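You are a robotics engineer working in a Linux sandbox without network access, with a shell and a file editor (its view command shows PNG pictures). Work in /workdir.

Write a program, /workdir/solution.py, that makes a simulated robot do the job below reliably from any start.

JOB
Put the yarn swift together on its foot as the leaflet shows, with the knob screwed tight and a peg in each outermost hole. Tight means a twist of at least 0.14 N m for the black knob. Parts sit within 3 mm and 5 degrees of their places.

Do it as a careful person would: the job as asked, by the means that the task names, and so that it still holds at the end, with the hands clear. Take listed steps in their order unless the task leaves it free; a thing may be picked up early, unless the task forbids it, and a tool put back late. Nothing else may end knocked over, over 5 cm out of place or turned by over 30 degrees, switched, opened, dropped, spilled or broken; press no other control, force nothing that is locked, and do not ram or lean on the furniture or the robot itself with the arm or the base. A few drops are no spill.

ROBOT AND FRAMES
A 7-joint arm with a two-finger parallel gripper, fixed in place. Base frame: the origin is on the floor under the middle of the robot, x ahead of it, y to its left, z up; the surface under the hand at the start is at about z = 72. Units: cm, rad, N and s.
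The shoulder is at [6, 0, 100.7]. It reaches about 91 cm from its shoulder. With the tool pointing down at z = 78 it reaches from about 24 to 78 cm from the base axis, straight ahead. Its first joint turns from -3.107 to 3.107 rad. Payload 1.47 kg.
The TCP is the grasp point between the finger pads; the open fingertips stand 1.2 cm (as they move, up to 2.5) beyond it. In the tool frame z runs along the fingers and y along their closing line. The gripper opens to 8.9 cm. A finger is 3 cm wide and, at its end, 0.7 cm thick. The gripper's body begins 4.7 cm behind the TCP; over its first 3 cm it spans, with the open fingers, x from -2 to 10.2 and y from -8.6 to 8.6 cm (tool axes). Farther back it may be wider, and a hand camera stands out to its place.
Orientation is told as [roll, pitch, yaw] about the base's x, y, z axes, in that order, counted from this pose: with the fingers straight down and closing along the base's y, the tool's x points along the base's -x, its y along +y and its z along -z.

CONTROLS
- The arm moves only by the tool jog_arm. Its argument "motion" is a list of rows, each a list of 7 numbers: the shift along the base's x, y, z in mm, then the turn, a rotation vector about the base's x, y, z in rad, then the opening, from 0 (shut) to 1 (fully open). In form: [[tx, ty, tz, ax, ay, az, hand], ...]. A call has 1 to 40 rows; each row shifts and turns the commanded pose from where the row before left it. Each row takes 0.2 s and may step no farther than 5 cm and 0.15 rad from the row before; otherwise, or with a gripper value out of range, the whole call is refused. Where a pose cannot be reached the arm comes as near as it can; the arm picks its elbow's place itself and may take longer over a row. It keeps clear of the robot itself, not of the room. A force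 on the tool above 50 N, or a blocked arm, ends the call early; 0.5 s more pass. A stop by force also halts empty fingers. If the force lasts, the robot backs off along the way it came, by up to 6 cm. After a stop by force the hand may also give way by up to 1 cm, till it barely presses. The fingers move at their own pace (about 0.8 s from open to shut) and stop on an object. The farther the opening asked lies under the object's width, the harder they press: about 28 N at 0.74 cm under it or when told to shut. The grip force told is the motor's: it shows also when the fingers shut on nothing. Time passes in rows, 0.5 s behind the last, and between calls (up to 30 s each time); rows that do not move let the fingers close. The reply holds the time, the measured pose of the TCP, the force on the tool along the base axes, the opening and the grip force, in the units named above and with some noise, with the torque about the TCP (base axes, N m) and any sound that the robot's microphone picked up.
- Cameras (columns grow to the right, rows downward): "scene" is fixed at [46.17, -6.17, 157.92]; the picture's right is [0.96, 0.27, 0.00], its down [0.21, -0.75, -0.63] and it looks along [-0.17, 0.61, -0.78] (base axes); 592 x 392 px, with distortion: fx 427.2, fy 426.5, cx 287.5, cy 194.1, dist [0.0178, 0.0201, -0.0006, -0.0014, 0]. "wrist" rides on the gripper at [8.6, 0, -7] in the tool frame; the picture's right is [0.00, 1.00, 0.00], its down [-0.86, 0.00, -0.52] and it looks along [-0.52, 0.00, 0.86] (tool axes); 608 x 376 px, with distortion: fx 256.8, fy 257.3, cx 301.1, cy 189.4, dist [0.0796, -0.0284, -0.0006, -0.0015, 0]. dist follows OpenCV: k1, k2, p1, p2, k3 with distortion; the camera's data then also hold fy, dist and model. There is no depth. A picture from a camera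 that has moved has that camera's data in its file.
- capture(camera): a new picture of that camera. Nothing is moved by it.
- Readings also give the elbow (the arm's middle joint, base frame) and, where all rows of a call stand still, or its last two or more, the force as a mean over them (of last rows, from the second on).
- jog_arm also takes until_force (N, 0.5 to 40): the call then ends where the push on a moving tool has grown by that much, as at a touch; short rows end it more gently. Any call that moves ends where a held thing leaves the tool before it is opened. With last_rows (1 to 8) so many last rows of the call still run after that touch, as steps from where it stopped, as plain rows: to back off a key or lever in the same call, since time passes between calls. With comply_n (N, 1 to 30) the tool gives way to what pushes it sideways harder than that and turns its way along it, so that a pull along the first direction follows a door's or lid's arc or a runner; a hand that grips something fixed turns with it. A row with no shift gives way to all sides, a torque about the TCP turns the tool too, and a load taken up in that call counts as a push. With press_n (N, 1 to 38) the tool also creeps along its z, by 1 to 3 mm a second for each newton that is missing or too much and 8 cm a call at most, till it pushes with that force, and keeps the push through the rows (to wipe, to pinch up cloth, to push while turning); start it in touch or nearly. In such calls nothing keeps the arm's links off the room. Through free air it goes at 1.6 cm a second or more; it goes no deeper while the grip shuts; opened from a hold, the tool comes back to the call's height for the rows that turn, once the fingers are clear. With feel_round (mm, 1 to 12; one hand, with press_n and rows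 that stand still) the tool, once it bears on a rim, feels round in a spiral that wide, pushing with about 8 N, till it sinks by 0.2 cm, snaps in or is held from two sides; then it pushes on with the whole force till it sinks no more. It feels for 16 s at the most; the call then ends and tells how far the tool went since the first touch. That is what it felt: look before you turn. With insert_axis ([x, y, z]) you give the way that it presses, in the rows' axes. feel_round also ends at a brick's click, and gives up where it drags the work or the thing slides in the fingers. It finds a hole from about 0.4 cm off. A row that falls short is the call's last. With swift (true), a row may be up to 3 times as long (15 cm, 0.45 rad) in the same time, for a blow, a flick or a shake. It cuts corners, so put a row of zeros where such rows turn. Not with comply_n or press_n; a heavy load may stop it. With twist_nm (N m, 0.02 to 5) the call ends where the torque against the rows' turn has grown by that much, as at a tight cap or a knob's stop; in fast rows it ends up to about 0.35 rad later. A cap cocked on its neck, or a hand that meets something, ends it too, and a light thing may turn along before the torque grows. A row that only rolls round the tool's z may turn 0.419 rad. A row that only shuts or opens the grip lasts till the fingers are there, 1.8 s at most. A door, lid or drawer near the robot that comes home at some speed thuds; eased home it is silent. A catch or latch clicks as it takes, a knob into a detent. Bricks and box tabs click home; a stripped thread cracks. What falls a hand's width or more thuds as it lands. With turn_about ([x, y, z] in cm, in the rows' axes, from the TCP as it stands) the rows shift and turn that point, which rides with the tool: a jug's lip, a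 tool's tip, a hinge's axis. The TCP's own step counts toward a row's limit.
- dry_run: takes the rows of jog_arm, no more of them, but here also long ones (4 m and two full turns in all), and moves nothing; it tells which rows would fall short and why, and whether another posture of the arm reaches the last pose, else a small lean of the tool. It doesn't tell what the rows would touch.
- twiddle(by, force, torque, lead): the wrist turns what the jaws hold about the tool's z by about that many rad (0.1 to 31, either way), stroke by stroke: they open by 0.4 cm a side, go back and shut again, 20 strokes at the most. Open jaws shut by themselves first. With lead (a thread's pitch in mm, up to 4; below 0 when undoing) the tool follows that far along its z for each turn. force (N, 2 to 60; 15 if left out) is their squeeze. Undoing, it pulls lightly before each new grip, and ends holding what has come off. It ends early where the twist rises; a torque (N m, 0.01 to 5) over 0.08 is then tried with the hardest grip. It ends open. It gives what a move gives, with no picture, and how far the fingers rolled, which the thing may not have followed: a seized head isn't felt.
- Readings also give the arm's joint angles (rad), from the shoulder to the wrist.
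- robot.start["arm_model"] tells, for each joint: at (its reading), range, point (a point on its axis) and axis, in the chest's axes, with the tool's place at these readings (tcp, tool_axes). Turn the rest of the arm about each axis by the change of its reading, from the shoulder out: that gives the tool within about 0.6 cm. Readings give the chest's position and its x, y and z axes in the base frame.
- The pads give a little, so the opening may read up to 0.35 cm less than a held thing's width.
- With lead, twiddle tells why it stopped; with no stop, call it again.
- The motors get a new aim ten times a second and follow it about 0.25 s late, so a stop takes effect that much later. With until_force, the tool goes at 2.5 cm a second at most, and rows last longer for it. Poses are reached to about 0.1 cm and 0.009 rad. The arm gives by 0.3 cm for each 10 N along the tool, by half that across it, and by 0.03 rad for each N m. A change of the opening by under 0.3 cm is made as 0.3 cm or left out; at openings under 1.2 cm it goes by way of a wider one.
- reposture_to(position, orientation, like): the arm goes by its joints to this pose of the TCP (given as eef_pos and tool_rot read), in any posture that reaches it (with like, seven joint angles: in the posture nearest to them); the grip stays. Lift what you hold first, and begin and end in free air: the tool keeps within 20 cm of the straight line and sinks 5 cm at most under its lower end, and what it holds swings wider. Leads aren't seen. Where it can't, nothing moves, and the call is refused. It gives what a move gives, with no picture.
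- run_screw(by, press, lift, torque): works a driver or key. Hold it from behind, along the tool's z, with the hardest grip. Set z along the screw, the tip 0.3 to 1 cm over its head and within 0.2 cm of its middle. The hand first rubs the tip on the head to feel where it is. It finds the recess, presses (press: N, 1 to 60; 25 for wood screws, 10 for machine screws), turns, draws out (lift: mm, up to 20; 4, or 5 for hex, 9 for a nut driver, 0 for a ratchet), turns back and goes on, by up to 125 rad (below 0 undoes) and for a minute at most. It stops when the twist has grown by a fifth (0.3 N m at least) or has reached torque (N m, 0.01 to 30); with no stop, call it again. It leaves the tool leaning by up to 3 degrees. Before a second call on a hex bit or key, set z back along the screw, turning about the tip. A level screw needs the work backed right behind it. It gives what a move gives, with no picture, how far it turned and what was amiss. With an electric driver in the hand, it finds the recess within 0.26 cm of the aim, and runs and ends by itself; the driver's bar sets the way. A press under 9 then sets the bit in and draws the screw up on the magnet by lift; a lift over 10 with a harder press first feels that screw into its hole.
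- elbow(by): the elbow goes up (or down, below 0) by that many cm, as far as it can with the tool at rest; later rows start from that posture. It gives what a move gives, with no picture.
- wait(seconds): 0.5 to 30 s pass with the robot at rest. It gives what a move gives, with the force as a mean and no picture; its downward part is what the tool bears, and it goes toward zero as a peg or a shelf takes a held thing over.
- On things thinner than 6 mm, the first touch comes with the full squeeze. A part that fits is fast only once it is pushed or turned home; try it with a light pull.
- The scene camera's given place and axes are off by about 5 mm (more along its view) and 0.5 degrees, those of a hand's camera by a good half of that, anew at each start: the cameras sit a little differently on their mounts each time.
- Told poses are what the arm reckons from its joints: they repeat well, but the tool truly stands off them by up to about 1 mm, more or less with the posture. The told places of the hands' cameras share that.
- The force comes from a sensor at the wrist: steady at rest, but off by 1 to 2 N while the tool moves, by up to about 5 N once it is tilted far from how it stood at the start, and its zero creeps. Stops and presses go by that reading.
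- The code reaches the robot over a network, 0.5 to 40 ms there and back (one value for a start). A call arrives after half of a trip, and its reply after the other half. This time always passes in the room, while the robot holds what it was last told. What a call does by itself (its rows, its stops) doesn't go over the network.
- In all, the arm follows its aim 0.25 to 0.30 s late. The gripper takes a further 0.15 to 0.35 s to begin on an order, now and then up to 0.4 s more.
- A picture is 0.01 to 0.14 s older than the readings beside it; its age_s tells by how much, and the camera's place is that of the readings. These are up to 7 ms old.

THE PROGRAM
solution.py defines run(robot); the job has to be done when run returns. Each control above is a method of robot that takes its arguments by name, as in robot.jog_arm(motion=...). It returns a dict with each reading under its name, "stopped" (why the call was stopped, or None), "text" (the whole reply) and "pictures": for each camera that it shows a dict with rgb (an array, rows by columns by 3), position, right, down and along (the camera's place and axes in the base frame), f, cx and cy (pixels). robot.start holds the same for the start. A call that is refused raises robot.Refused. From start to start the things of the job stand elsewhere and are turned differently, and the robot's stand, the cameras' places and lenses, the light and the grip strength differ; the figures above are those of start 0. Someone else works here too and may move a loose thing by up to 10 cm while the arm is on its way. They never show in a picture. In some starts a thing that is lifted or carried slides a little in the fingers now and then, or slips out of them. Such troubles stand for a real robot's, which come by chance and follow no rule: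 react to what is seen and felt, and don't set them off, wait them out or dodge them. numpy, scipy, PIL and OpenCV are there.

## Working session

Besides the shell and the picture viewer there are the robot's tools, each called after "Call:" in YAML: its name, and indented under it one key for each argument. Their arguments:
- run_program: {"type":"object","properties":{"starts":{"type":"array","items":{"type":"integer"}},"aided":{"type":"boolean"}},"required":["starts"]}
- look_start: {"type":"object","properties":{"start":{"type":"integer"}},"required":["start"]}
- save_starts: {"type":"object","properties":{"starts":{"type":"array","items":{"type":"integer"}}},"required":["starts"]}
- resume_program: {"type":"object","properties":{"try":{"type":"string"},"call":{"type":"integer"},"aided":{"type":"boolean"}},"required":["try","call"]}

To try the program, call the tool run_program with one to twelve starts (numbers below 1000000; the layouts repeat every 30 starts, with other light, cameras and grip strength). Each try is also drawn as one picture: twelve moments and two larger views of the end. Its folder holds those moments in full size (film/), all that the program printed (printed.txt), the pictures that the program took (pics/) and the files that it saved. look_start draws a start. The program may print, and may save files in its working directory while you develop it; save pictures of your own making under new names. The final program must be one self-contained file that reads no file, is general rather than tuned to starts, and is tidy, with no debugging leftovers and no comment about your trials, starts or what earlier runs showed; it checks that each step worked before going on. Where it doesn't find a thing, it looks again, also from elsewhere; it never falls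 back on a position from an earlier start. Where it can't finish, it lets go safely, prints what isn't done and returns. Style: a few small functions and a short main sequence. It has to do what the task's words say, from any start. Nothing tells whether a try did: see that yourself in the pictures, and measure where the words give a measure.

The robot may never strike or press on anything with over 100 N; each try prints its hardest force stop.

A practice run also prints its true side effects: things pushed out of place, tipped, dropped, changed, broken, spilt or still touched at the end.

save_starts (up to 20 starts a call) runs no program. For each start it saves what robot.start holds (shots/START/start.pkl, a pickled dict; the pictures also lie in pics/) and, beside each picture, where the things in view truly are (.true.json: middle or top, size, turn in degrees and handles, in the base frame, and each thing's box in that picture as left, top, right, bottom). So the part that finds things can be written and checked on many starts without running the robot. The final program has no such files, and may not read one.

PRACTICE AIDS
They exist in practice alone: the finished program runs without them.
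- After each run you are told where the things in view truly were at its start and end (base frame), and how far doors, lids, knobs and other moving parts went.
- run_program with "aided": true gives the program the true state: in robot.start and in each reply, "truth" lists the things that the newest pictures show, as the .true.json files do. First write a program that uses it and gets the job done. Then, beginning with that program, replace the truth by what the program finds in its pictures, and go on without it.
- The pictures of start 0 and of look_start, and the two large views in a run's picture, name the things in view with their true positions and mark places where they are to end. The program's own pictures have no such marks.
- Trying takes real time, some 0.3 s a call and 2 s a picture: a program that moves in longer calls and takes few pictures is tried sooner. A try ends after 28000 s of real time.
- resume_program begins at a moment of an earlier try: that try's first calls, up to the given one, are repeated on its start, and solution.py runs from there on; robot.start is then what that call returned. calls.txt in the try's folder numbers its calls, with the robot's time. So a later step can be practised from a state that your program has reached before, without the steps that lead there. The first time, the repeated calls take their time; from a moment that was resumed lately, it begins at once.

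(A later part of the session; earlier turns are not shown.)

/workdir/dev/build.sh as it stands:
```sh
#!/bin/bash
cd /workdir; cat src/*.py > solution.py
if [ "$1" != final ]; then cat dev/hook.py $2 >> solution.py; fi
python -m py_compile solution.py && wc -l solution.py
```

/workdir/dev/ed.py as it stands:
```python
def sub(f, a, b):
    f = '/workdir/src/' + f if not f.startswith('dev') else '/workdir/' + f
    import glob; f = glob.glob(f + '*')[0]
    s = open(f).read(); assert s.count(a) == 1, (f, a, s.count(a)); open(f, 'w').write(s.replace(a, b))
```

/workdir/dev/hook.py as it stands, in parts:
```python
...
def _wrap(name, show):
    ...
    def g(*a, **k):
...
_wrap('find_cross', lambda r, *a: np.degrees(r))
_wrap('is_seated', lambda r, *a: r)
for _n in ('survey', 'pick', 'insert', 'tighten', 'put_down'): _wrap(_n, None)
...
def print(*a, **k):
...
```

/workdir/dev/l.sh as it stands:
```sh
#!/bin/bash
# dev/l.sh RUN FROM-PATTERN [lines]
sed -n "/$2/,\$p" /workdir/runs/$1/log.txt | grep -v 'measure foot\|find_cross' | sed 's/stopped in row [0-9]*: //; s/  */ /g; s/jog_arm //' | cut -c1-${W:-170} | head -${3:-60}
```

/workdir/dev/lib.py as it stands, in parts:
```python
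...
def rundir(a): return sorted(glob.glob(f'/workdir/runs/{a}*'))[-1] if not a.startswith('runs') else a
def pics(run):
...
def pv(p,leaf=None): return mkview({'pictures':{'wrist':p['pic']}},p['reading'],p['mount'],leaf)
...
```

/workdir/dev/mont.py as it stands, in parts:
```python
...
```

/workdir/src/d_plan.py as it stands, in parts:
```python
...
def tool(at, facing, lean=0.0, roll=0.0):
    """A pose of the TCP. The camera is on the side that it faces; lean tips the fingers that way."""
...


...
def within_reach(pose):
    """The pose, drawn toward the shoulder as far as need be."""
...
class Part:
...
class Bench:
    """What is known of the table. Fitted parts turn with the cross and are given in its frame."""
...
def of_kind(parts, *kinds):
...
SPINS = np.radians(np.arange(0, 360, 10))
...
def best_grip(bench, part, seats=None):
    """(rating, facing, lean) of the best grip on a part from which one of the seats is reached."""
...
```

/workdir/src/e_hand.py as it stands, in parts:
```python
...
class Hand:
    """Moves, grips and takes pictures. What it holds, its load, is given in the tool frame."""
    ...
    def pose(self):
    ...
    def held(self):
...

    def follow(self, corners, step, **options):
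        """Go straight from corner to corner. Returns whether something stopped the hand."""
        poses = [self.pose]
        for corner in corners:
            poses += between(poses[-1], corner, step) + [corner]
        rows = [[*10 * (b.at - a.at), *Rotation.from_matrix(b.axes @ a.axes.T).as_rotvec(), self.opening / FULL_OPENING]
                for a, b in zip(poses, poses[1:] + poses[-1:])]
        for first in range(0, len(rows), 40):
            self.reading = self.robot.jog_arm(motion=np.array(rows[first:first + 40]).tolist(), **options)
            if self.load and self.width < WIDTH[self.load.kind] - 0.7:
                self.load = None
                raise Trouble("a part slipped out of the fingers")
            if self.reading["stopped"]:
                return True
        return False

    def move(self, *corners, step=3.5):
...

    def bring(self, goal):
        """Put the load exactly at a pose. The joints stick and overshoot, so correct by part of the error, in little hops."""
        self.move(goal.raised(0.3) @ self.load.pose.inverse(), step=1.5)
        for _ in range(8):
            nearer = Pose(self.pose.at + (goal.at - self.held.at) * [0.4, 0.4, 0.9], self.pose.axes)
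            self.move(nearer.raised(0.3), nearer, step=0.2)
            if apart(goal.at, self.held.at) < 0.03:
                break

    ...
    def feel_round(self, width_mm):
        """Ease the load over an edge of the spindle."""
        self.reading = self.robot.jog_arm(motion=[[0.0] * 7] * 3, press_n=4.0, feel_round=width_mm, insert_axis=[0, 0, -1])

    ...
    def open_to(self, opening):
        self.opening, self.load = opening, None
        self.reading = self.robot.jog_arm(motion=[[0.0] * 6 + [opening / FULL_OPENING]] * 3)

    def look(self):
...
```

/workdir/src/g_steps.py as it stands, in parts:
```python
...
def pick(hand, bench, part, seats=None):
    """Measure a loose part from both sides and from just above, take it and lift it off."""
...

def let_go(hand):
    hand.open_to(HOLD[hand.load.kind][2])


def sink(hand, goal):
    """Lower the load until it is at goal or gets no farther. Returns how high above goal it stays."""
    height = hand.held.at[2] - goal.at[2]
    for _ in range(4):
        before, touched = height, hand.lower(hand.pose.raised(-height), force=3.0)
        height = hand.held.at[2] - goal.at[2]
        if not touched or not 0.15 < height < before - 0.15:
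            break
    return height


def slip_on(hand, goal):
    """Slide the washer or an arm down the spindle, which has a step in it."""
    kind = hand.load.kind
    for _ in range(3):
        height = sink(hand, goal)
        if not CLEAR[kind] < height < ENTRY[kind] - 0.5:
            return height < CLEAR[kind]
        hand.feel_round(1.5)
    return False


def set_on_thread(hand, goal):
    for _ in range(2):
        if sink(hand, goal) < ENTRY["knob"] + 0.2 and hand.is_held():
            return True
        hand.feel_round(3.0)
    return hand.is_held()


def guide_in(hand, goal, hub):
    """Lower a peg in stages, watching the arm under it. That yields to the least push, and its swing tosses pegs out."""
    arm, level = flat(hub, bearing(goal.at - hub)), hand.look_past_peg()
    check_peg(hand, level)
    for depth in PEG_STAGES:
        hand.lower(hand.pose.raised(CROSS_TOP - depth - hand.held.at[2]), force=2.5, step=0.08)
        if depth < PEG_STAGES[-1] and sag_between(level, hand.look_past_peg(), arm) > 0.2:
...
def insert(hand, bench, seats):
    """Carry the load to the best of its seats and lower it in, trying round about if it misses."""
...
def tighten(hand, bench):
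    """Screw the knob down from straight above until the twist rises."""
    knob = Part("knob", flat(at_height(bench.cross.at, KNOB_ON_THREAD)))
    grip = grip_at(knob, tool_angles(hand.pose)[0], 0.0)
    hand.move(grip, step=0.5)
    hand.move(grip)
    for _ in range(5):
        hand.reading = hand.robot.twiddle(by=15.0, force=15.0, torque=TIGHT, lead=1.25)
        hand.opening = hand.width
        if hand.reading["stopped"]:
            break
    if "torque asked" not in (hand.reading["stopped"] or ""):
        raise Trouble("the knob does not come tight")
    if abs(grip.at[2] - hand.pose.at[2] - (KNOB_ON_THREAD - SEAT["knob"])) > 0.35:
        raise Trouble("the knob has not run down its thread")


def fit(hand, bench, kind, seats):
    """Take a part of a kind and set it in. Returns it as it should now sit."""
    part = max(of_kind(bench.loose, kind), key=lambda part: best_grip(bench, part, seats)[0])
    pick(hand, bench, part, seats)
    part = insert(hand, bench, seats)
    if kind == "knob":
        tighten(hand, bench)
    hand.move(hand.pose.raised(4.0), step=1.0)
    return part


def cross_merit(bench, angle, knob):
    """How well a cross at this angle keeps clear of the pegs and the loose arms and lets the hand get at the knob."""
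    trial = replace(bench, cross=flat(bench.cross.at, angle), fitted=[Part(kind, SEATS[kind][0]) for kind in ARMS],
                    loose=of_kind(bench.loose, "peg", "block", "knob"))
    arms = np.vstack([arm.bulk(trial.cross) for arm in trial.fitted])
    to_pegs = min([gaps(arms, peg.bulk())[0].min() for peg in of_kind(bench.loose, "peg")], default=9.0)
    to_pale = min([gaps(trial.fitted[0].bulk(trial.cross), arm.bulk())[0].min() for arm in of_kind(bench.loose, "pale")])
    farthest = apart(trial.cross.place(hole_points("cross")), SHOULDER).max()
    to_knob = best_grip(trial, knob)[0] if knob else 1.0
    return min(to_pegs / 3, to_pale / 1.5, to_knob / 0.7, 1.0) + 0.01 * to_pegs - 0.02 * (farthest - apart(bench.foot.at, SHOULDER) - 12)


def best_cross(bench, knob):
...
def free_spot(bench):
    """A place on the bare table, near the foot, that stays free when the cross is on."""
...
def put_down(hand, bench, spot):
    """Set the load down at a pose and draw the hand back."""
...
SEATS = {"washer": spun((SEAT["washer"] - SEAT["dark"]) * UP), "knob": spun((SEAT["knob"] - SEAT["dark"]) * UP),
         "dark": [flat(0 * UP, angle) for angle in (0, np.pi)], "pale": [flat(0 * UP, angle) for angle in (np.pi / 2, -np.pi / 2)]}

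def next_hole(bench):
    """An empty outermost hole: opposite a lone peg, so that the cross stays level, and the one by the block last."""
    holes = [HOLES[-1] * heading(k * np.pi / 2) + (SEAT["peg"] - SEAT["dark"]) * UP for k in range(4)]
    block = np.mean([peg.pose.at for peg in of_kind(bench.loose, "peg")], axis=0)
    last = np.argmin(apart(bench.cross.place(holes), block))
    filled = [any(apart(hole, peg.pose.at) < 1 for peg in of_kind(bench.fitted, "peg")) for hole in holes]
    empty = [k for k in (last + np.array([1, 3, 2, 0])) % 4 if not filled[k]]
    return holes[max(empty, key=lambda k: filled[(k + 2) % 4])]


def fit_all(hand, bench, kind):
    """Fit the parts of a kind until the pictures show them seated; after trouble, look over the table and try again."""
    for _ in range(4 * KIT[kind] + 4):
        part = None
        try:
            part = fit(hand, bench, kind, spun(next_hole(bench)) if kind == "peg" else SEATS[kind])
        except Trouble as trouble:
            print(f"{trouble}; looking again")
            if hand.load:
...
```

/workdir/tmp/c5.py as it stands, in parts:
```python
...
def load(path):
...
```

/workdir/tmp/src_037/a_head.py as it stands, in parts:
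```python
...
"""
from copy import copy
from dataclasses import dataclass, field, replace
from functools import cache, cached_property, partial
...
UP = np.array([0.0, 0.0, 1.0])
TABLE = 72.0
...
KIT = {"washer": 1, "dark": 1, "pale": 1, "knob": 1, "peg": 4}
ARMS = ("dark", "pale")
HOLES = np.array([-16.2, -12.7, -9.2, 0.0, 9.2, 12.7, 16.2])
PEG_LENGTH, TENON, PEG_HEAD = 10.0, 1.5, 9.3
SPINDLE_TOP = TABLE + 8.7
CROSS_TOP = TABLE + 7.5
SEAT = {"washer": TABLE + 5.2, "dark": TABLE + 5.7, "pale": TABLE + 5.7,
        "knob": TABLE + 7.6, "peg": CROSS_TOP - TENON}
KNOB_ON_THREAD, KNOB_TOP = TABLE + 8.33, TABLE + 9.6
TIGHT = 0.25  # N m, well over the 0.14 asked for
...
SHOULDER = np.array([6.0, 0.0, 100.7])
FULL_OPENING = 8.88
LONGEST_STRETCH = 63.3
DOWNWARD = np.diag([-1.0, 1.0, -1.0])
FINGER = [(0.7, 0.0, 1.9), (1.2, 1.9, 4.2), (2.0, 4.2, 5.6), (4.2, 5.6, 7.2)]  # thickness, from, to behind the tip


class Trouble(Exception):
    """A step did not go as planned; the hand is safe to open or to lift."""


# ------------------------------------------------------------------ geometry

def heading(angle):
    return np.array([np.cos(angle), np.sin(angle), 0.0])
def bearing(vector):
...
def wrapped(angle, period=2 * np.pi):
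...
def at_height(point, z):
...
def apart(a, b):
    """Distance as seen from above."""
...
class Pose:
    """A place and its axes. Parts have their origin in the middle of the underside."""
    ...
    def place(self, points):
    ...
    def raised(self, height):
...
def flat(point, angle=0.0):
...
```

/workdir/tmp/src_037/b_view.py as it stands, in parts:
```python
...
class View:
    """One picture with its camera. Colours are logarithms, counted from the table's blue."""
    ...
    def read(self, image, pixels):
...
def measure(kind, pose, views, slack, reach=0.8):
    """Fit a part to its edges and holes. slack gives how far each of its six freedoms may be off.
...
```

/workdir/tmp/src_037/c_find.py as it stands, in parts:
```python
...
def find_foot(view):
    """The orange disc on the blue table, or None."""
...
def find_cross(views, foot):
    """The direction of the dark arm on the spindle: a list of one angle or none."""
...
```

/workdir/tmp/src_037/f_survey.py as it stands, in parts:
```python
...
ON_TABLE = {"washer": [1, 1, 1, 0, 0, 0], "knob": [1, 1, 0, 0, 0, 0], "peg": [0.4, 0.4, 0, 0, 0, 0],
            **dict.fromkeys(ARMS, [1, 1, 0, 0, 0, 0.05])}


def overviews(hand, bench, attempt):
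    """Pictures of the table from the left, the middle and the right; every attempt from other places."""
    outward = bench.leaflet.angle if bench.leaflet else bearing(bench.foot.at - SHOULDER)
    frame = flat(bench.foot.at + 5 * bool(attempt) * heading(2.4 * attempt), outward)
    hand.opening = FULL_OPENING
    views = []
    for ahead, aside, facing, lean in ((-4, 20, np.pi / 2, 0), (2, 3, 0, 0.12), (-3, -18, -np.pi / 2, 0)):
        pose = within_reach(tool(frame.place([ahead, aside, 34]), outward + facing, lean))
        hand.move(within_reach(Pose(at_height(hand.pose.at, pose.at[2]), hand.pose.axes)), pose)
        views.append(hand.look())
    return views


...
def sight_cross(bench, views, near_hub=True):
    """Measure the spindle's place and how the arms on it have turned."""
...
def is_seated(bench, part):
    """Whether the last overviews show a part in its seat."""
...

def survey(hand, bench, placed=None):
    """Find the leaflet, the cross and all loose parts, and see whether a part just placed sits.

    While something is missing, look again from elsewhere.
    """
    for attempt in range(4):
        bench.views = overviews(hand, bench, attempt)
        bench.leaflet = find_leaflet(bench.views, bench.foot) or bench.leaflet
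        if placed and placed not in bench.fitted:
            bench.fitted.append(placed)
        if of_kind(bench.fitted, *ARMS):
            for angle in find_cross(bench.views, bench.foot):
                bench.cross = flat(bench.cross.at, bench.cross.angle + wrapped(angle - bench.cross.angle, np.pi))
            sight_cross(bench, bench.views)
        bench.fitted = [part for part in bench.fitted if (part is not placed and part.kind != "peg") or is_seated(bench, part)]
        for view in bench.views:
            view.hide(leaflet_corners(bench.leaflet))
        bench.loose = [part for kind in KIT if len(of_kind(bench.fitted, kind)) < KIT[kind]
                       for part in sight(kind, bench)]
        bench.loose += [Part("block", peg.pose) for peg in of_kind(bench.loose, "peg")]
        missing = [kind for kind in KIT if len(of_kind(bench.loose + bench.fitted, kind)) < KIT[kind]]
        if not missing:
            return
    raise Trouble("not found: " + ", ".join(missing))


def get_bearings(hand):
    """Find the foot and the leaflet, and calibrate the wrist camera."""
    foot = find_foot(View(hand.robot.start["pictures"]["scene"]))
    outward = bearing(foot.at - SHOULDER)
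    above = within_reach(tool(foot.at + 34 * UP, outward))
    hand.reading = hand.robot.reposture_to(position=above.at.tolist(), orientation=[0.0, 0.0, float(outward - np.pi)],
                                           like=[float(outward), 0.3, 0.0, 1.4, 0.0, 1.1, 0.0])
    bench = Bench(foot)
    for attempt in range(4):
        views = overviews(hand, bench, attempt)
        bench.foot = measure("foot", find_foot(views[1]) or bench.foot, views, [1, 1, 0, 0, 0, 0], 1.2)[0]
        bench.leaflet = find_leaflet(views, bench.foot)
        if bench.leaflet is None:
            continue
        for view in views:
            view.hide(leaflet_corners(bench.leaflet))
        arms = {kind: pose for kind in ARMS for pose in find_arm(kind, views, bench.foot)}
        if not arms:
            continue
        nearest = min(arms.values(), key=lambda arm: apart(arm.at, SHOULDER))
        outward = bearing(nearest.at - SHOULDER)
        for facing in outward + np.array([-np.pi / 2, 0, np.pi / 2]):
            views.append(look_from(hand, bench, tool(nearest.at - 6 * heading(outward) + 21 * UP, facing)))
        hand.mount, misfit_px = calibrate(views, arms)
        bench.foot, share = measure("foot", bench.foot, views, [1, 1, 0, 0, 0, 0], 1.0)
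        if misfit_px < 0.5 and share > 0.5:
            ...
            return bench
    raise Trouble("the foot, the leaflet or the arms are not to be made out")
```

```bash
cd /workdir/dev && cp -r ../src ../tmp/src_038 && cat > ../tmp/e1.py <<'EOF'
from ed import sub
sub('a_', '''class Trouble(Exception):
    """A step did not go as planned; the hand is safe to open or to lift."""
''', '''class Trouble(Exception):
    """A step did not go as planned, and may be tried again."""


class Stuck(Exception):
    """The job cannot be finished."""
''')
sub('a_', 'KNOB_ON_THREAD, KNOB_TOP = TABLE + 8.33, TABLE + 9.6', 'KNOB_ON_THREAD = TABLE + 8.33')
sub('a_', 'SPINDLE_TOP = TABLE + 8.7\n', '')

sub('e_', '''    def follow(self, corners, step, **options):''', '''    def order(self, control, **arguments):
        try:
            self.reading = getattr(self.robot, control)(**arguments)
        except self.robot.Refused as refusal:
            raise Trouble(f"{control} was refused: {refusal}") from None

    def follow(self, corners, step, **options):''')
sub('e_', 'self.reading = self.robot.jog_arm(motion=np.array(rows[first:first + 40]).tolist(), **options)', 'self.order("jog_arm", motion=np.array(rows[first:first + 40]).tolist(), **options)')
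sub('e_', 'self.reading = self.robot.jog_arm(motion=[[0.0] * 7] * 3, press_n', 'self.order("jog_arm", motion=[[0.0] * 7] * 3, press_n')
sub('e_', 'self.reading = self.robot.jog_arm(motion=[[0.0] * 6 + [opening / FULL_OPENING]] * 3)', 'self.order("jog_arm", motion=[[0.0] * 6 + [opening / FULL_OPENING]] * 3)')
sub('e_', '''    def bring(self, goal):''', '''    def swing_over(self, point):
        """Go by the joints to high above a point of the table, with the wrist in the middle of its range."""
        outward = float(bearing(point - SHOULDER))
        above = within_reach(tool(at_height(point, LOOKOUT), outward))
        self.order("reposture_to", position=above.at.tolist(), orientation=[0.0, 0.0, outward - np.pi],
                   like=[outward, 0.3, 0.0, 1.4, 0.0, 1.1, 0.0])

    def bring(self, goal):''')
sub('a_', 'LONGEST_STRETCH = 63.3\n', 'LONGEST_STRETCH = 63.3\nLOOKOUT = TABLE + 34.0  # height of the TCP for looking over the table\n')

sub('f_', 'frame = flat(bench.foot.at + 5 * bool(attempt) * heading(2.4 * attempt), outward)', 'frame = flat(at_height(bench.foot.at, LOOKOUT) + 5 * bool(attempt) * heading(2.4 * attempt), outward)')
sub('f_', 'frame.place([ahead, aside, 34])', 'frame.place([ahead, aside, 0])')
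sub('f_', 'at_height(hand.pose.at, pose.at[2])', 'at_height(hand.pose.at, LOOKOUT)')
sub('f_', '''def survey(hand, bench, placed=None):
    """Find the leaflet, the cross and all loose parts, and see whether a part just placed sits.
''', '''def survey(hand, bench, in_work=None):
    """Find the leaflet, the cross and all loose parts, and see which seats of the kind in work are filled.
''')
sub('f_', '''        if placed and placed not in bench.fitted:
            bench.fitted.append(placed)
''', '''        expected = [Part(in_work, flat(point, angle)) for point, angle in PLACES.get(in_work, [])]
        bench.fitted = [part for part in bench.fitted if part.kind != in_work] + expected
''')
sub('f_', 'if (part is not placed and part.kind != "peg") or is_seated(bench, part)]', 'if part not in expected or is_seated(bench, part)]')
sub('f_', '''    raise Trouble("not found: " + ", ".join(missing))


def get_bearings(hand):
    """Find the foot and the leaflet, and calibrate the wrist camera."""
    foot = find_foot(View(hand.robot.start["pictures"]["scene"]))
    outward = bearing(foot.at - SHOULDER)
    above = within_reach(tool(foot.at + 34 * UP, outward))
    hand.reading = hand.robot.reposture_to(position=above.at.tolist(), orientation=[0.0, 0.0, float(outward - np.pi)],
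                                           like=[float(outward), 0.3, 0.0, 1.4, 0.0, 1.1, 0.0])
    bench = Bench(foot)
''', '''    raise Stuck("not found: " + ", ".join(missing))


def seek_foot(hand):
    """The foot as the scene camera shows it; failing that, swing the arm round and look with both cameras."""
    foot, outward = find_foot(View(hand.robot.start["pictures"]["scene"])), bearing(hand.pose.at - SHOULDER)
    for aside in (0.0, 0.7, -0.7):
        if foot is None:
            hand.swing_over(SHOULDER + 45 * heading(outward + aside))
            foot = find_foot(hand.look()) or find_foot(View(hand.robot.capture(camera="scene")["pictures"]["scene"]))
    if foot is None:
        raise Stuck("not found: foot")
    return foot


def get_bearings(hand):
    """Find the foot and the leaflet, and calibrate the wrist camera."""
    bench = Bench(seek_foot(hand))
    hand.swing_over(bench.foot.at)
''')
sub('f_', 'raise Trouble("the foot, the leaflet or the arms', 'raise Stuck("the foot, the leaflet or the arms')
sub('f_', '''            **dict.fromkeys(ARMS, [1, 1, 0, 0, 0, 0.05])}
''', '''            **dict.fromkeys(ARMS, [1, 1, 0, 0, 0, 0.05])}
# Where the parts belong, in the frame of the cross.
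PLACES = {kind: [(SEAT[kind] - SEAT["dark"]) * UP + (kind == "peg") * HOLES[-1] * heading(k * np.pi / 2) for k in range(count)]
          for kind, count in KIT.items()}
''')
sub('f_', 'expected = [Part(in_work, flat(point, angle)) for point, angle in PLACES.get(in_work, [])]', 'expected = [Part(in_work, seats_at(in_work, point)[0]) for point in PLACES.get(in_work, [])]')
sub('f_', '''def overviews(hand, bench, attempt):''', '''def seats_at(kind, point):
    """The ways in which a part may be turned in its place."""
    return [flat(point, angle) for angle in {"dark": (0, np.pi), "pale": (np.pi / 2, -np.pi / 2)}.get(kind, SPINS)]


def overviews(hand, bench, attempt):''')

sub('g_', '''            let_go(hand)
            return Part(kind, seat)
''', '''            return let_go(hand)
''')
sub('g_', '''        hand.reading = hand.robot.twiddle(by=15.0, force=15.0, torque=TIGHT, lead=1.25)
        hand.opening = hand.width
        if hand.reading["stopped"]:
            break
    if "torque asked" not in (hand.reading["stopped"] or ""):
        raise Trouble("the knob does not come tight")
    if abs(grip.at[2] - hand.pose.at[2] - (KNOB_ON_THREAD - SEAT["knob"])) > 0.35:
        raise Trouble("the knob has not run down its thread")
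''', '''        hand.order("twiddle", by=15.0, force=15.0, torque=TIGHT, lead=1.25)
        hand.opening = hand.width
        if "torque asked" in (hand.reading["stopped"] or ""):
            return
    raise Stuck("the knob does not come tight")
''')
sub('g_', '''def fit(hand, bench, kind, seats):
    """Take a part of a kind and set it in. Returns it as it should now sit."""
    part = max(of_kind(bench.loose, kind), key=lambda part: best_grip(bench, part, seats)[0])
    pick(hand, bench, part, seats)
    part = insert(hand, bench, seats)
    if kind == "knob":
        tighten(hand, bench)
    hand.move(hand.pose.raised(4.0), step=1.0)
    return part
''', '''def next_hole(bench):
    """An empty outermost hole: opposite a lone peg, so that the cross stays level, and the one by the block last."""
    holes = PLACES["peg"]
    block = np.mean([peg.pose.at for peg in of_kind(bench.loose, "peg")], axis=0)
    last = np.argmin(apart(bench.cross.place(holes), block))
    filled = [any(apart(hole, peg.pose.at) < 1 for peg in of_kind(bench.fitted, "peg")) for hole in holes]
    empty = [k for k in (last + np.array([1, 3, 2, 0])) % 4 if not filled[k]]
    return holes[max(empty, key=lambda k: filled[(k + 2) % 4])]


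def fit(hand, bench, kind):
    """Take a part of a kind and set it in."""
    seats = seats_at(kind, next_hole(bench) if kind == "peg" else PLACES[kind][0])
    pick(hand, bench, max(of_kind(bench.loose, kind), key=lambda part: best_grip(bench, part, seats)[0]), seats)
    insert(hand, bench, seats)
    if kind == "knob":
        tighten(hand, bench)
''')
sub('g_', 'fitted=[Part(kind, SEATS[kind][0]) for kind in ARMS],', 'fitted=[Part(kind, seats_at(kind, 0 * UP)[0]) for kind in ARMS],')
s = open('/workdir/src/g_steps.py').read()
i = s.index('    let_go(hand)\n    hand.move(hand.pose.raised(4.0), step=1.0)\n\n\ndef lay_out_cross')
s = s[:i] + '''    let_go(hand)


def move_aside(hand, bench, part):
    pick(hand, bench, part)
    put_down(hand, bench, Pose(free_spot(bench), hand.held.axes))


def free_hand(hand, bench):
    """Put back what the hand still holds, or else lower it until it bears on something; then draw the hand up."""
    with suppress(Trouble):
        if hand.load:
            put_down(hand, bench, hand.taken_from)
    with suppress(Trouble):
        if hand.load:
            sink(hand, flat(at_height(hand.held.at, TABLE)))
            let_go(hand)
    hand.follow([hand.pose.raised(4.0)], step=1.0)


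def attempt(step, hand, bench, what):
    """Run a step, and leave the hand empty and clear whatever comes of it."""
    try:
        step(hand, bench, what)
    except Trouble as trouble:
        print(f"{trouble}; looking again")
    finally:
        free_hand(hand, bench)


def lay_out_cross(hand, bench):
    """Choose how the cross is to stand; move the knob aside if it would be in the way."""
    best_merit, best_angle = best_cross(bench, None)
    for _ in range(3):
        knob = of_kind(bench.loose, "knob")[0]
        merit, angle = best_cross(bench, knob)
        if merit > min(0.8, best_merit - 0.1):
            break
        bench.cross = flat(bench.cross.at, best_angle)
        attempt(move_aside, hand, bench, knob)
        survey(hand, bench)
    bench.cross = flat(bench.cross.at, angle)


def fit_all(hand, bench, kind):
    """Fit the parts of a kind until the pictures show them seated."""
    for _ in range(4 * KIT[kind] + 4):
        attempt(fit, hand, bench, kind)
        survey(hand, bench, kind)
        if len(of_kind(bench.fitted, kind)) == KIT[kind]:
            return
    raise Stuck(f"the {kind} does not go into its place")


def run(robot):
    hand, to_fit = Hand(robot), list(KIT)
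    try:
        bench = get_bearings(hand)
        survey(hand, bench)
        for kind in KIT:
            if kind == "dark":
                lay_out_cross(hand, bench)
            fit_all(hand, bench, kind)
            to_fit.remove(kind)
        print("The swift is put together.")
    except (Stuck, Trouble) as cause:
        print(f"Not done: {', '.join(to_fit)} ({cause})")
'''
open('/workdir/src/g_steps.py', 'w').write(s)
sub('a_', 'from copy import copy\n', 'from contextlib import suppress\nfrom copy import copy\n')
sub('dev/hook.py', "_wrap('is_seated', lambda r, *a: r)", "_wrap('is_seated', lambda r, b, p: f'{r} {p.kind}')")
EOF
python ../tmp/e1.py 2>&1 || PYTHONPATH=$PYTHONPATH:. python ../tmp/e1.py; cd ..; dev/build.sh dev
```

```text
Traceback (most recent call last):
  File "/workdir/dev/../tmp/e1.py", line 1, in <module>
    from ed import sub
ModuleNotFoundError: No module named 'ed'
1339 solution.py
```

```bash
cd /workdir/dev && python - <<'EOF'
from ed import sub
sub('g_', '''        if "torque asked" in (hand.reading["stopped"] or ""):
            return
    raise Stuck("the knob does not come tight")
''', '''        if "torque asked" in (hand.reading["stopped"] or ""):
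            break
    else:
        raise Stuck("the knob does not come tight")
    if abs(grip.at[2] - hand.pose.at[2] - (KNOB_ON_THREAD - SEAT["knob"])) > 0.35:
        raise Stuck("the knob has not run down its thread")
''')
sub('g_', '''            return let_go(hand)
''', '''            let_go(hand)
            return
''')
EOF
cd ..; dev/build.sh dev; python -m pyflakes solution.py 2>/dev/null | head
```

```text
1343 solution.py
```

Call:
run_program:
  starts: [30,31,33,34,36,38,41,43]
  aided: true

```text
start 30: the program ran to its end; ended at 747 s after 275 calls; force stops 0; side effects: none; picture: runs/039_start30/film.png
truly, at the start (base frame, cm): brass washer middle [39.5, 27.6, 73.4], turned -49.0 degrees; dark swift arm middle [20.6, 54.2, 72.9], turned -18.0 degrees; pale swift arm middle [19.4, 80.5, 72.9], turned -40.0 degrees; swift peg middle [53.5, 37.2, 77.5], turned -49.0 degrees; swift peg middle [51.0, 40.1, 77.5], turned -49.0 degrees; swift peg middle [50.6, 34.7, 77.5], turned -49.0 degrees; swift peg middle [48.1, 37.6, 77.5], turned -49.0 degrees; black knob middle [24.1, 33.7, 73.0], turned 82.0 degrees; peg board middle [42.9, 30.5, 73.0], turned -49.0 degrees
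truly, at the end (base frame, cm): dark swift arm middle [30.8, 47.8, 78.6], turned -75.0 degrees; pale swift arm middle [30.8, 47.8, 78.6], turned 16.0 degrees; swift peg middle [15.1, 43.6, 83.0], turned 57.0 degrees; swift peg middle [46.5, 52.0, 83.0], turned -33.0 degrees; swift peg middle [26.4, 63.4, 83.0], turned -4.0 degrees; swift peg middle [35.2, 32.2, 83.0], turned -44.0 degrees; black knob middle [30.8, 47.7, 80.6], turned 71.0 degrees; peg board middle [42.9, 30.5, 73.0], turned -49.0 degrees; leaflet middle [53.8, 63.0, 85.3], turned -43.0 degrees
a part slipped out of the fingers; looking again
The swift is put together.

start 31: the program ran to its end; ended at 719 s after 255 calls; force stops 0; side effects: none; picture: runs/039_start31/film.png
truly, at the start (base frame, cm): brass washer middle [50.3, 30.5, 73.4], turned -45.0 degrees; dark swift arm middle [28.9, 68.6, 72.9], turned -46.0 degrees; pale swift arm middle [27.6, 78.0, 72.9], turned -47.0 degrees; swift peg middle [63.6, 41.1, 77.5], turned -45.0 degrees; swift peg middle [60.9, 43.8, 77.5], turned -45.0 degrees; swift peg middle [60.9, 38.4, 77.5], turned -45.0 degrees; swift peg middle [58.2, 41.1, 77.5], turned -45.0 degrees; black knob middle [45.2, 42.7, 73.0], turned 135.0 degrees; peg board middle [53.4, 33.7, 73.0], turned -45.0 degrees
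truly, at the end (base frame, cm): dark swift arm middle [41.4, 51.2, 78.6], turned -76.0 degrees; pale swift arm middle [41.4, 51.3, 78.6], turned 14.0 degrees; swift peg middle [57.2, 55.2, 83.0], turned -40.0 degrees; swift peg middle [25.7, 47.3, 83.0], turned 51.0 degrees; swift peg middle [37.4, 67.0, 83.0], turned 58.0 degrees; swift peg middle [45.5, 35.6, 83.0], turned -40.0 degrees; black knob middle [41.4, 51.3, 80.6], turned 92.0 degrees; peg board middle [53.4, 33.7, 73.0], turned -45.0 degrees; leaflet middle [64.4, 67.2, 85.3], turned -45.0 degrees
The swift is put together.

start 33: the program ran to its end; ended at 690 s after 250 calls; force stops 0; side effects: none; picture: runs/039_start33/film.png
truly, at the start (base frame, cm): brass washer middle [56.1, 21.0, 73.4], turned -35.0 degrees; dark swift arm middle [41.2, 59.3, 72.9], turned -46.0 degrees; pale swift arm middle [30.3, 60.2, 72.9], turned -45.0 degrees; swift peg middle [67.5, 33.6, 77.5], turned -35.0 degrees; swift peg middle [64.4, 35.9, 77.5], turned -35.0 degrees; swift peg middle [65.3, 30.6, 77.5], turned -35.0 degrees; swift peg middle [62.2, 32.8, 77.5], turned -35.0 degrees; black knob middle [33.6, 36.2, 73.0], turned -106.0 degrees; peg board middle [58.7, 24.7, 73.0], turned -35.0 degrees; leaflet middle [72.1, 52.7, 85.3], turned -45.0 degrees
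truly, at the end (base frame, cm): dark swift arm middle [48.4, 37.1, 78.6], turned 30.0 degrees; pale swift arm middle [48.4, 37.1, 78.6], turned -60.0 degrees; swift peg middle [62.4, 45.3, 83.0], turned -25.0 degrees; swift peg middle [34.4, 29.0, 83.0], turned 37.0 degrees; swift peg middle [56.5, 23.1, 83.0], turned -57.0 degrees; swift peg middle [40.4, 51.2, 83.0], turned 15.0 degrees; black knob middle [48.4, 37.1, 80.6], turned -166.0 degrees; peg board middle [58.7, 24.7, 73.0], turned -35.0 degrees; leaflet middle [72.1, 52.7, 85.3], turned -45.0 degrees
The swift is put together.

start 34: the program ran to its end; ended at 747 s after 267 calls; force stops 0; side effects: none; picture: runs/039_start34/film.png
truly, at the start (base frame, cm): brass washer middle [42.9, 26.5, 73.4], turned -28.0 degrees; dark swift arm middle [27.5, 59.5, 72.9], turned -47.0 degrees; pale swift arm middle [21.4, 64.9, 72.9], turned -46.0 degrees; swift peg middle [52.4, 40.6, 77.5], turned -28.0 degrees; swift peg middle [49.1, 42.4, 77.5], turned -28.0 degrees; swift peg middle [50.7, 37.2, 77.5], turned -28.0 degrees; swift peg middle [47.3, 39.0, 77.5], turned -28.0 degrees; black knob middle [21.5, 33.9, 73.0], turned 177.0 degrees; peg board middle [45.0, 30.5, 73.0], turned -28.0 degrees
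truly, at the end (base frame, cm): dark swift arm middle [37.9, 40.7, 78.6], turned 38.0 degrees; pale swift arm middle [37.9, 40.7, 78.6], turned -52.0 degrees; swift peg middle [25.1, 30.6, 83.0], turned 41.0 degrees; swift peg middle [50.6, 50.8, 83.0], turned -18.0 degrees; swift peg middle [47.8, 27.9, 83.0], turned -28.0 degrees; swift peg middle [27.9, 53.5, 83.0], turned -70.0 degrees; black knob middle [37.8, 40.7, 80.6], turned 95.0 degrees; peg board middle [45.0, 30.5, 73.0], turned -28.0 degrees; leaflet middle [60.0, 56.5, 85.3], turned -42.0 degrees
The swift is put together.

start 36: the program ran to its end; ended at 747 s after 282 calls; force stops 0; side effects: none; picture: runs/039_start36/film.png
truly, at the start (base frame, cm): brass washer middle [47.7, 22.3, 73.4], turned -36.0 degrees; dark swift arm middle [25.3, 56.4, 72.9], turned -45.0 degrees; pale swift arm middle [23.8, 64.3, 72.9], turned -42.0 degrees; swift peg middle [59.2, 34.9, 77.5], turned -36.0 degrees; swift peg middle [56.1, 37.1, 77.5], turned -36.0 degrees; swift peg middle [56.9, 31.8, 77.5], turned -36.0 degrees; swift peg middle [53.9, 34.0, 77.5], turned -36.0 degrees; black knob middle [39.5, 31.2, 73.0], turned -159.0 degrees; leaflet middle [60.3, 56.5, 85.3], turned -42.0 degrees
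truly, at the end (base frame, cm): dark swift arm middle [37.8, 40.7, 78.6], turned 45.0 degrees; pale swift arm middle [37.8, 40.7, 78.6], turned -45.0 degrees; swift peg middle [26.3, 52.1, 83.0], turned 49.0 degrees; swift peg middle [49.3, 29.3, 83.0], turned -43.0 degrees; swift peg middle [49.3, 52.3, 83.0], turned -80.0 degrees; swift peg middle [26.4, 29.3, 83.0], turned -22.0 degrees; black knob middle [37.8, 40.7, 80.6], turned 179.0 degrees; peg board middle [50.3, 26.0, 73.0], turned -36.0 degrees; leaflet middle [60.3, 56.5, 85.3], turned -42.0 degrees
the peg has slid in the fingers; looking again
The swift is put together.

start 38: the program ran to its end; ended at 443 s after 126 calls; force stops 0; side effects: none; picture: runs/039_start38/film.png
truly, at the start (base frame, cm): brass washer middle [50.9, 26.5, 73.4], turned -47.0 degrees; dark swift arm middle [32.3, 43.2, 72.9], turned -156.0 degrees; pale swift arm middle [22.2, 63.7, 72.9], turned -44.0 degrees; swift peg middle [64.5, 36.7, 77.5], turned -47.0 degrees; swift peg middle [61.9, 39.5, 77.5], turned -47.0 degrees; swift peg middle [61.7, 34.1, 77.5], turned -47.0 degrees; swift peg middle [59.1, 36.9, 77.5], turned -47.0 degrees; black knob middle [46.3, 18.4, 73.4], turned -5.0 degrees; peg board middle [54.2, 29.6, 73.0], turned -47.0 degrees
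truly, at the end (base frame, cm): dark swift arm middle [41.4, 44.2, 78.6], turned 22.0 degrees; pale swift arm middle [41.4, 44.3, 78.6], turned -67.0 degrees; swift peg middle [61.9, 39.5, 77.5], turned -47.0 degrees; swift peg middle [59.1, 36.9, 77.5], turned -47.0 degrees; black knob middle [41.4, 44.2, 80.6], turned 28.0 degrees; peg board middle [54.2, 29.6, 73.0], turned -47.0 degrees; leaflet middle [62.4, 59.7, 85.3], turned -48.0 degrees
Not done: knob, peg (the knob has not run down its thread)

start 41: the program ran to its end; ended at 748 s after 272 calls; force stops 0; side effects: none; picture: runs/039_start41/film.png
truly, at the start (base frame, cm): brass washer middle [39.2, 28.6, 73.4], turned -46.0 degrees; dark swift arm middle [21.6, 65.2, 72.9], turned -46.0 degrees; pale swift arm middle [18.8, 71.3, 72.9], turned -47.0 degrees; swift peg middle [52.8, 38.9, 77.5], turned -46.0 degrees; swift peg middle [50.1, 41.6, 77.5], turned -46.0 degrees; swift peg middle [50.0, 36.3, 77.5], turned -46.0 degrees; swift peg middle [47.4, 39.0, 77.5], turned -46.0 degrees; black knob middle [27.8, 58.4, 73.0], turned -156.0 degrees; peg board middle [42.5, 31.7, 73.0], turned -46.0 degrees
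truly, at the end (base frame, cm): dark swift arm middle [34.3, 44.2, 78.6], turned 45.0 degrees; pale swift arm middle [34.4, 44.2, 78.6], turned -44.0 degrees; swift peg middle [22.8, 55.6, 83.0], turned 68.0 degrees; swift peg middle [50.1, 41.6, 77.5], turned -46.0 degrees; swift peg middle [45.5, 56.0, 83.0], turned -81.0 degrees; swift peg middle [23.2, 32.5, 83.0], turned -18.0 degrees; black knob middle [34.3, 44.2, 80.6], turned -168.0 degrees; peg board middle [42.5, 31.7, 73.0], turned -46.0 degrees; leaflet middle [57.1, 59.2, 85.3], turned -45.0 degrees
a part slipped out of the fingers; looking again
Not done: peg (not found: peg)

start 43: the program ran to its end; ended at 871 s after 324 calls; force stops 0; side effects: none; picture: runs/039_start43/film.png
truly, at the start (base frame, cm): brass washer middle [42.1, 16.8, 73.4], turned -39.0 degrees; dark swift arm middle [24.7, 46.8, 72.9], turned -46.0 degrees; pale swift arm middle [23.4, 57.6, 72.9], turned 148.0 degrees; swift peg middle [54.3, 28.7, 77.5], turned -39.0 degrees; swift peg middle [51.3, 31.1, 77.5], turned -39.0 degrees; swift peg middle [51.9, 25.7, 77.5], turned -39.0 degrees; swift peg middle [48.9, 28.1, 77.5], turned -39.0 degrees; black knob middle [37.3, 45.7, 73.0], turned -128.0 degrees; peg board middle [45.0, 20.3, 73.0], turned -39.0 degrees
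truly, at the end (base frame, cm): dark swift arm middle [37.8, 33.6, 78.6], turned 29.0 degrees; pale swift arm middle [37.8, 33.6, 78.6], turned 120.0 degrees; swift peg middle [23.6, 25.6, 83.0], turned -11.0 degrees; swift peg middle [51.9, 41.5, 83.0], turned -10.0 degrees; swift peg middle [30.0, 47.8, 83.0], turned 40.0 degrees; swift peg middle [45.6, 19.4, 83.0], turned -34.0 degrees; black knob middle [37.8, 33.6, 80.6], turned -114.0 degrees; peg board middle [45.0, 20.3, 73.0], turned -39.0 degrees; leaflet middle [61.0, 47.7, 85.3], turned -46.0 degrees
a part slipped out of the fingers; looking again
the peg has slid in the fingers; looking again
the peg has slid in the fingers; looking again
The swift is put together.
```

```bash
cd /workdir && dev/l.sh 039_start38 '^pick knob' 40 | grep -v "\] pic"; echo ------; grep -h "twiddle" runs/03[579]_start*/log.txt | sed 's/  */ /g' | cut -c1-150 | head -12
```

```text
pick knob
 measure knob [46.29 18.36 72.4 ] ang 0.0 tilt 0.0 moved [0.06 0.06 0. ] share 0.94 views 2 | err [-0.01 -0.04 0. ] truetilt 0
 measure knob [46.29 18.33 72.4 ] ang 0.0 tilt 0.0 moved [ 0. -0.03 0. ] share 0.90 views 1 | err [-0.01 -0.07 0. ] truetilt 0
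 [107] t=262.4 [46.29, 18.31, 75.57] F [-0.1, 0.0, 0.1] w 4.6 
insert
 measure knob [41.45 44.23 82.19] ang -127.6 tilt 0.2 moved [ 0.05 0.05 -0.03] share 0.66 views 1 | err [ 0.05 -0.07 -0.01] truetilt 0
 measure knob [41.45 44.23 82.19] ang -127.6 tilt 0.2 moved [ 0.05 0.05 -0.03] share 0.66 views 1 | err [ 0.05 -0.07 -0.01] truetilt 0
 measure cross [41.4 44.17 77.7 ] ang 112.4 tilt 0.0 moved [-0.02 0. 0. ] share 0.59 views 1 | err [-0. -0.03 0. ] truetilt 0
 sight_seat [41.4 44.17 79.6 ] shift [0. 0. 0.]
 [114] t=274.1 [41.39, 44.14, 83.85] F [-0.1, -0.1, 0.0] w 3.12 TOUCH 
 [115] t=275.6 [41.37, 44.1, 83.5] F [0.2, -0.2, 0.2] w 3.12 TOUCH 
 [116] t=276.7 [41.37, 44.1, 83.5] F [0.3, 0.1, 0.0] w 3.12 TOUCH 
 [117] t=278.0 [41.37, 44.1, 83.5] F [-0.5, 0.4, 0.0] w 3.12 TOUCH 
 [118] t=279.3 [41.37, 44.1, 83.5] F [0.7, -0.3, -0.1] w 3.12 TOUCH 
 let_go knob [41.41 44.14 80.3 ] F [0.2, -0.4, -0.2]
tighten
 [123] twiddle t=338.6 [41.45, 44.09, 83.36] F [-0.1, 0.1, 0.1] w 4.72 14.992 
 [124] twiddle t=402.0 [41.47, 44.1, 83.24] F [-0.1, 0.0, -0.1] w 4.64 14.992 
 [125] twiddle t=441.4 [41.43, 44.15, 83.27] F [0.0, 0.0, 0.1] w 4.56 the twist at the wrist rose to the torque asked for 6.964 
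PRINT Not done: knob, peg (the knob has not run down its thread)
real 397 cpu 21 calls 126 pics 34
------
 [132] twiddle t=344.9 [48.43, 37.06, 83.25] F [0.1, 0.3, -0.4] w 4.56 14.992 
 [133] twiddle t=408.0 [48.44, 37.08, 83.03] F [0.0, -0.1, -0.2] w 4.56 14.992 
 [134] twiddle t=446.6 [48.43, 37.01, 82.87] F [0.0, 0.2, -0.3] w 4.56 the twist at the wrist rose to the torque asked for 6.964 
 [118] twiddle t=303.1 [34.29, 44.19, 83.25] F [-0.1, 0.3, -0.5] w 4.73 14.992 
 [119] twiddle t=366.0 [34.3, 44.2, 82.96] F [0.0, 0.5, -0.5] w 4.73 14.992 
 [120] twiddle t=413.9 [34.28, 44.24, 82.82] F [-0.1, 0.4, -0.4] w 4.62 the twist at the wrist rose to the torque asked for 7.383 
 [143] twiddle t=372.3 [48.44, 37.11, 83.26] F [0.2, 0.1, 0.3] w 4.56 14.992 
 [144] twiddle t=436.3 [48.47, 37.11, 82.97] F [0.2, 0.1, -0.2] w 4.56 14.992 
 [145] twiddle t=476.7 [48.45, 37.11, 82.88] F [0.2, 0.2, -0.2] w 4.56 the twist at the wrist rose to the torque asked for 6.964 
 [178] twiddle t=404.1 [37.81, 47.72, 83.2] F [0.3, 0.3, -0.3] w 4.72 14.992 
 [179] twiddle t=466.7 [37.74, 47.69, 82.82] F [0.4, 0.6, 0.0] w 4.76 14.992 
 [180] twiddle t=514.5 [37.76, 47.64, 82.66] F [0.3, 0.6, -0.1] w 4.68 the twist at the wrist rose to the torque asked for 7.732 
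```

```bash
cd /workdir && grep -n "heard\|left the tool\|PRINT\|^pick\|drop_in\|is_seated" runs/039_start41/log.txt | cut -c1-170 | sed -n 1,60p
```

```text
21:pick washer
28:  [28] jog_arm t=66.4 [39.28, 28.59, 78.72] F [0.0, -0.1, -0.1] w 2.27 stopped in row 5: the held thing left the tool   
29:PRINT a part slipped out of the fingers; looking again
35:    is_seated False washer
41:pick washer
62:    is_seated True washer
70:pick dark
112:    is_seated True dark
117:pick pale
149:    is_seated True pale
153:pick knob
185:    is_seated True knob
188:pick peg
214:    drop_in True
224:    is_seated False peg
226:    is_seated False peg
228:    is_seated False peg
230:    is_seated True peg
232:pick peg
258:    drop_in True
268:    is_seated False peg
270:    is_seated True peg
272:    is_seated False peg
274:    is_seated True peg
276:pick peg
302:    drop_in True
312:    is_seated True peg
314:    is_seated False peg
316:    is_seated False peg
318:    is_seated True peg
327:    is_seated True peg
329:    is_seated False peg
331:    is_seated False peg
333:    is_seated True peg
342:    is_seated True peg
344:    is_seated False peg
346:    is_seated False peg
348:    is_seated True peg
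357:    is_seated True peg
359:    is_seated False peg
361:    is_seated False peg
363:    is_seated True peg
365:PRINT Not done: peg (not found: peg)
```

```bash
cd /workdir && sed -n 284,364p runs/039_start41/log.txt | grep -v "measure foot\|find_cross" | sed 's/  */ /g' | cut -c1-200 | head -50; grep -A3 "^tighten" runs/039_start38/log.txt | head; grep -n "twiddle" runs/039_start38/calls.txt | cut -c1-200
```

```text
 [237] pic 67 [22.41, 54.24, 92.1] [0.002, 0.002, -1.827]
 measure peg [22.44 54.26 82.08] ang -104.7 tilt 0.1 moved [-0.01 -0.03 0.09] share 0.94 views 1 | err [ 0.03 -0.04 0.08] truetilt 0
 measure peg [22.42 54.21 81.99] ang -104.7 tilt 0.0 moved [-0.02 -0.09 0. ] share 0.91 views 1 | err [ 0.02 -0.09 -0.01] truetilt 0
 measure cross [34.31 44.13 77.7 ] ang 135.4 tilt 0.0 moved [ 0.03 -0.02 0. ] share 0.54 views 1 | err [ 0.01 -0.07 0. ] truetilt 0
 centred_on_hole [22.81 55.56 78. ] shift [0.04 0.05 0. ] False
 sight_hole [22.81 55.56 78. ] shift [0.04 0.05 0. ]
 [241] pic 68 [22.81, 55.61, 90.02] [0.002, 0.002, -1.827]
 peg at [0.01 0.02 1.91] face -60 arms [[77.7, 79.5], [77.7, 79.5]] pegs [(84.9, 0), (83.0, 0), (83.0, 0)]
 measure peg [22.83 55.64 79.96] ang -104.7 tilt 0.1 moved [-0.01 -0.03 0.05] share 0.94 views 1 | err [0.03 0.03 0.06] truetilt 0
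 [242] jog_arm t=677.5 [22.77, 55.61, 89.11] F [0.1, 0.0, 0.5] w 1.73 
 [243] pic 69 [22.77, 55.61, 89.11] [0.002, 0.002, -1.827]
 peg at [-0.03 0.02 1. ] face -60 arms [[77.7, 79.5], [77.7, 79.5]] pegs [(84.0, 0), (83.0, 0), (83.0, 0)]
 sag_between 0.02
 [244] jog_arm t=679.9 [22.78, 55.62, 88.78] F [0.2, -0.2, 0.3] w 1.73 
 [245] pic 70 [22.78, 55.62, 88.78] [0.002, 0.002, -1.827]
 peg at [-0.02 0.03 0.67] face -60 arms [[77.7, 79.5], [77.7, 79.5]] pegs [(83.7, 0), (83.0, 0), (83.0, 0)]
 sag_between 0.00
 [246] jog_arm t=682.6 [22.77, 55.6, 88.33] F [0.0, -0.2, 0.4] w 1.73 
 drop_in True
 let_go peg [22.78 55.57 78.22] F [0.0, -0.2, 0.4]
survey peg
 [250] pic 71 [17.19, 55.45, 105.92] [0.002, -0.002, -0.777]
 [252] pic 72 [33.63, 47.69, 106.04] [-0.009, 0.119, -2.349]
 [254] pic 73 [44.97, 29.41, 106.04] [0.005, -0.002, 2.36]
 measure cross [34.35 44.17 77.7 ] ang 135.3 tilt 0.0 moved [0.05 0.03 0. ] share 0.57 views 3 | err [ 0.05 -0.03 0. ] truetilt 0
 measure peg [22.81 55.61 78.02] ang 135.3 tilt 0.1 moved [-0.03 0.04 0.02] share 0.86 views 3 | err [0.02 0. 0.02] truetilt 0
 is_seated True peg
 measure peg [23.25 32.47 78.14] ang 135.3 tilt 1.0 moved [ 0.29 -0.19 0.14] share 0.88 views 3 | err [-0.03 0.02 0.14] truetilt 0
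 is_seated False peg
 measure peg [45.82 32.81 78.06] ang 135.3 tilt 0.2 moved [-0.04 0.03 0.06] share 0.07 views 3 | err [-4.27 -8.81 5.56] truetilt 0
 is_seated False peg
 measure peg [45.76 55.83 77.96] ang 135.3 tilt 0.5 moved [ 0.01 0.15 -0.04] share 0.71 views 3 | err [ 0.25 -0.21 -0.04] truetilt 0
 is_seated True peg
 sight peg [50.15 41.58 72.5 ] [ 0.05 -0.02 0. ] ;
 [256] pic 74 [13.66, 58.84, 105.89] [-0.002, -0.002, -0.778]
 [258] pic 75 [29.87, 50.96, 106.06] [0.0, 0.124, -2.351]
 [260] pic 76 [41.29, 32.74, 105.99] [0.004, 0.0, 2.361]
 measure cross [34.35 44.16 77.7 ] ang 135.3 tilt 0.0 moved [0.04 0.02 0. ] share 0.59 views 3 | err [ 0.05 -0.04 0. ] truetilt 0
 measure peg [22.81 55.61 78.04] ang 135.3 tilt 0.2 moved [-0.02 0.07 0.04] share 0.87 views 3 | err [ 0.01 -0. 0.04] truetilt 0
 is_seated True peg
 measure peg [23.22 32.46 78.15] ang 135.3 tilt 0.9 moved [ 0.26 -0.18 0.15] share 0.94 views 3 | err [-0.04 0. 0.15] truetilt 0
 is_seated False peg
 measure peg [45.88 32.73 79.18] ang 135.3 tilt 0.2 moved [ 0.01 -0.04 1.18] share 0.11 views 3 | err [-4.22 -8.85 6.68] truetilt 0
 is_seated False peg
 measure peg [45.56 55.74 78.2 ] ang 135.3 tilt 0.4 moved [-0.17 0.06 0.2 ] share 0.91 views 3 | err [ 0.08 -0.29 0.2 ] truetilt 0
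 is_seated True peg
 sight peg [50.16 41.57 72.5 ] [ 0.06 -0.03 0. ] ;
 [262] pic 77 [17.84, 50.27, 106.02] [-0.002, 0.002, -0.778]
 [264] pic 78 [33.93, 42.7, 105.97] [-0.006, 0.119, -2.347]
 [266] pic 79 [45.45, 24.38, 106.03] [0.009, -0.003, 2.359]
tighten
  [123] twiddle t=338.6 [41.45, 44.09, 83.36] F [-0.1, 0.1, 0.1] w 4.72   14.992 
  [124] twiddle t=402.0 [41.47, 44.1, 83.24] F [-0.1, 0.0, -0.1] w 4.64   14.992 
  [125] twiddle t=441.4 [41.43, 44.15, 83.27] F [0.0, 0.0, 0.1] w 4.56 the twist at the wrist rose to the torque asked for  6.964 
123:123 338.6 s twiddle
124:124 402.0 s twiddle
125:125 441.4 s twiddle
```

```bash
cd /workdir
cat > dev/seated.py <<'EOF'
exec(open('/workdir/dev/lib.py').read())
import re
from multiprocessing import Pool
def job(run):
    out=[]
    try: P=pics(run); mount,s=pickle.load(open(rundir(run)+'/state_peg.pkl','rb'))
    except Exception: return out
    bench=Bench(*[Pose(*x) for x in s[:3]],*[[Part(k,Pose(*x)) for k,x in l] for l in s[3:]])
    log=open(rundir(run)+'/log.txt').read()
    n0=int(re.search(r'STATE peg (\d+)',log).group(1)); nk=int(re.search(r'STATE knob (\d+)',log).group(1))
    O=[p for p in P if p['reading']['eef_pos'][2]>105 and p['n']>nk-7 and p['load'] is None]
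    for i in range(0,len(O)-2,3):
        V=[pv(p) for p in O[i:i+3]]; bench.views=V
        for a in find_cross(V,bench.foot): bench.cross=flat(bench.cross.at,bench.cross.angle+wrapped(a-bench.cross.angle,np.pi))
        sight_cross(bench,V)
        T=[t for p in O[i:i+3] for t in p['truth'] if 'yaw' in t]
        for kind in ('knob','peg') if i<7 else ('peg',):
          for pt in PLACES[kind]:
            seat=bench.cross@flat(pt)
            sl=[0.3,0.3,0.5,0.02,0.02,0] if kind=='peg' else [0.1,0.1,0.5,0.02,0.02,0]
            pose,share=measure(kind,seat,V,sl)
            lab=any(t['name']=={'peg':'swift peg','knob':'black knob'}[kind] and apart(np.array(t['centre']),seat.at)<1 and abs(t['centre'][2]-{'peg':83,'knob':80.6}[kind])<.15 and t['tilt']<4 for t in T)
            out.append((run,i,kind,lab,share,apart(pose.at,seat.at),pose.at[2]-seat.at[2],np.degrees(pose.tilt)))
    return out
runs=[d.split('/')[-1] for a in sys.argv[1:] for d in sorted(glob.glob(f'/workdir/runs/{a}_*'))]
R=sum(Pool(2).map(job,['runs/'+r for r in runs]),[])
pickle.dump(R,open('tmp/seated.pkl','wb'))
for kind in ('knob','peg'):
  for lab in (True,False):
    A=np.array([r[4:] for r in R if r[2]==kind and r[3]==lab]); print(kind,lab,len(A)); print(np.percentile(A,[0,5,50,95,100],axis=0).T)
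for r in R:
    if r[3]!=(r[4]>.35 and r[5]<.6 and abs(r[6])<.35): print(r)
EOF
time python dev/seated.py 037 039 035
```

```text
knob True 42
[[ 0.89  0.9   0.96  0.99  1.  ]
 [ 0.01  0.01  0.02  0.04  0.05]
 [-0.06 -0.03  0.06  0.1   0.13]
 [ 0.02  0.02  0.05  0.13  0.14]]
knob False 21
[[ 0.05  0.06  0.08  0.13  0.14]
 [ 0.    0.01  0.01  0.02  0.04]
 [-0.09 -0.01  0.14  0.44  0.46]
 [ 0.01  0.01  0.03  0.07  0.11]]
peg True 217
[[ 0.79  0.85  0.92  0.96  0.98]
 [ 0.01  0.02  0.07  0.31  0.42]
 [-0.12 -0.04  0.03  0.12  0.19]
 [ 0.01  0.04  0.18  0.41  0.59]]
peg False 327
[[ 0.    0.05  0.09  0.17  0.26]
 [ 0.02  0.09  0.34  0.55  0.73]
 [-0.53 -0.2   0.16  0.52  1.11]
 [ 0.03  0.11  0.4   0.8   1.15]]
real	2m6.776s
user	3m24.220s
sys	0m1.700s
```

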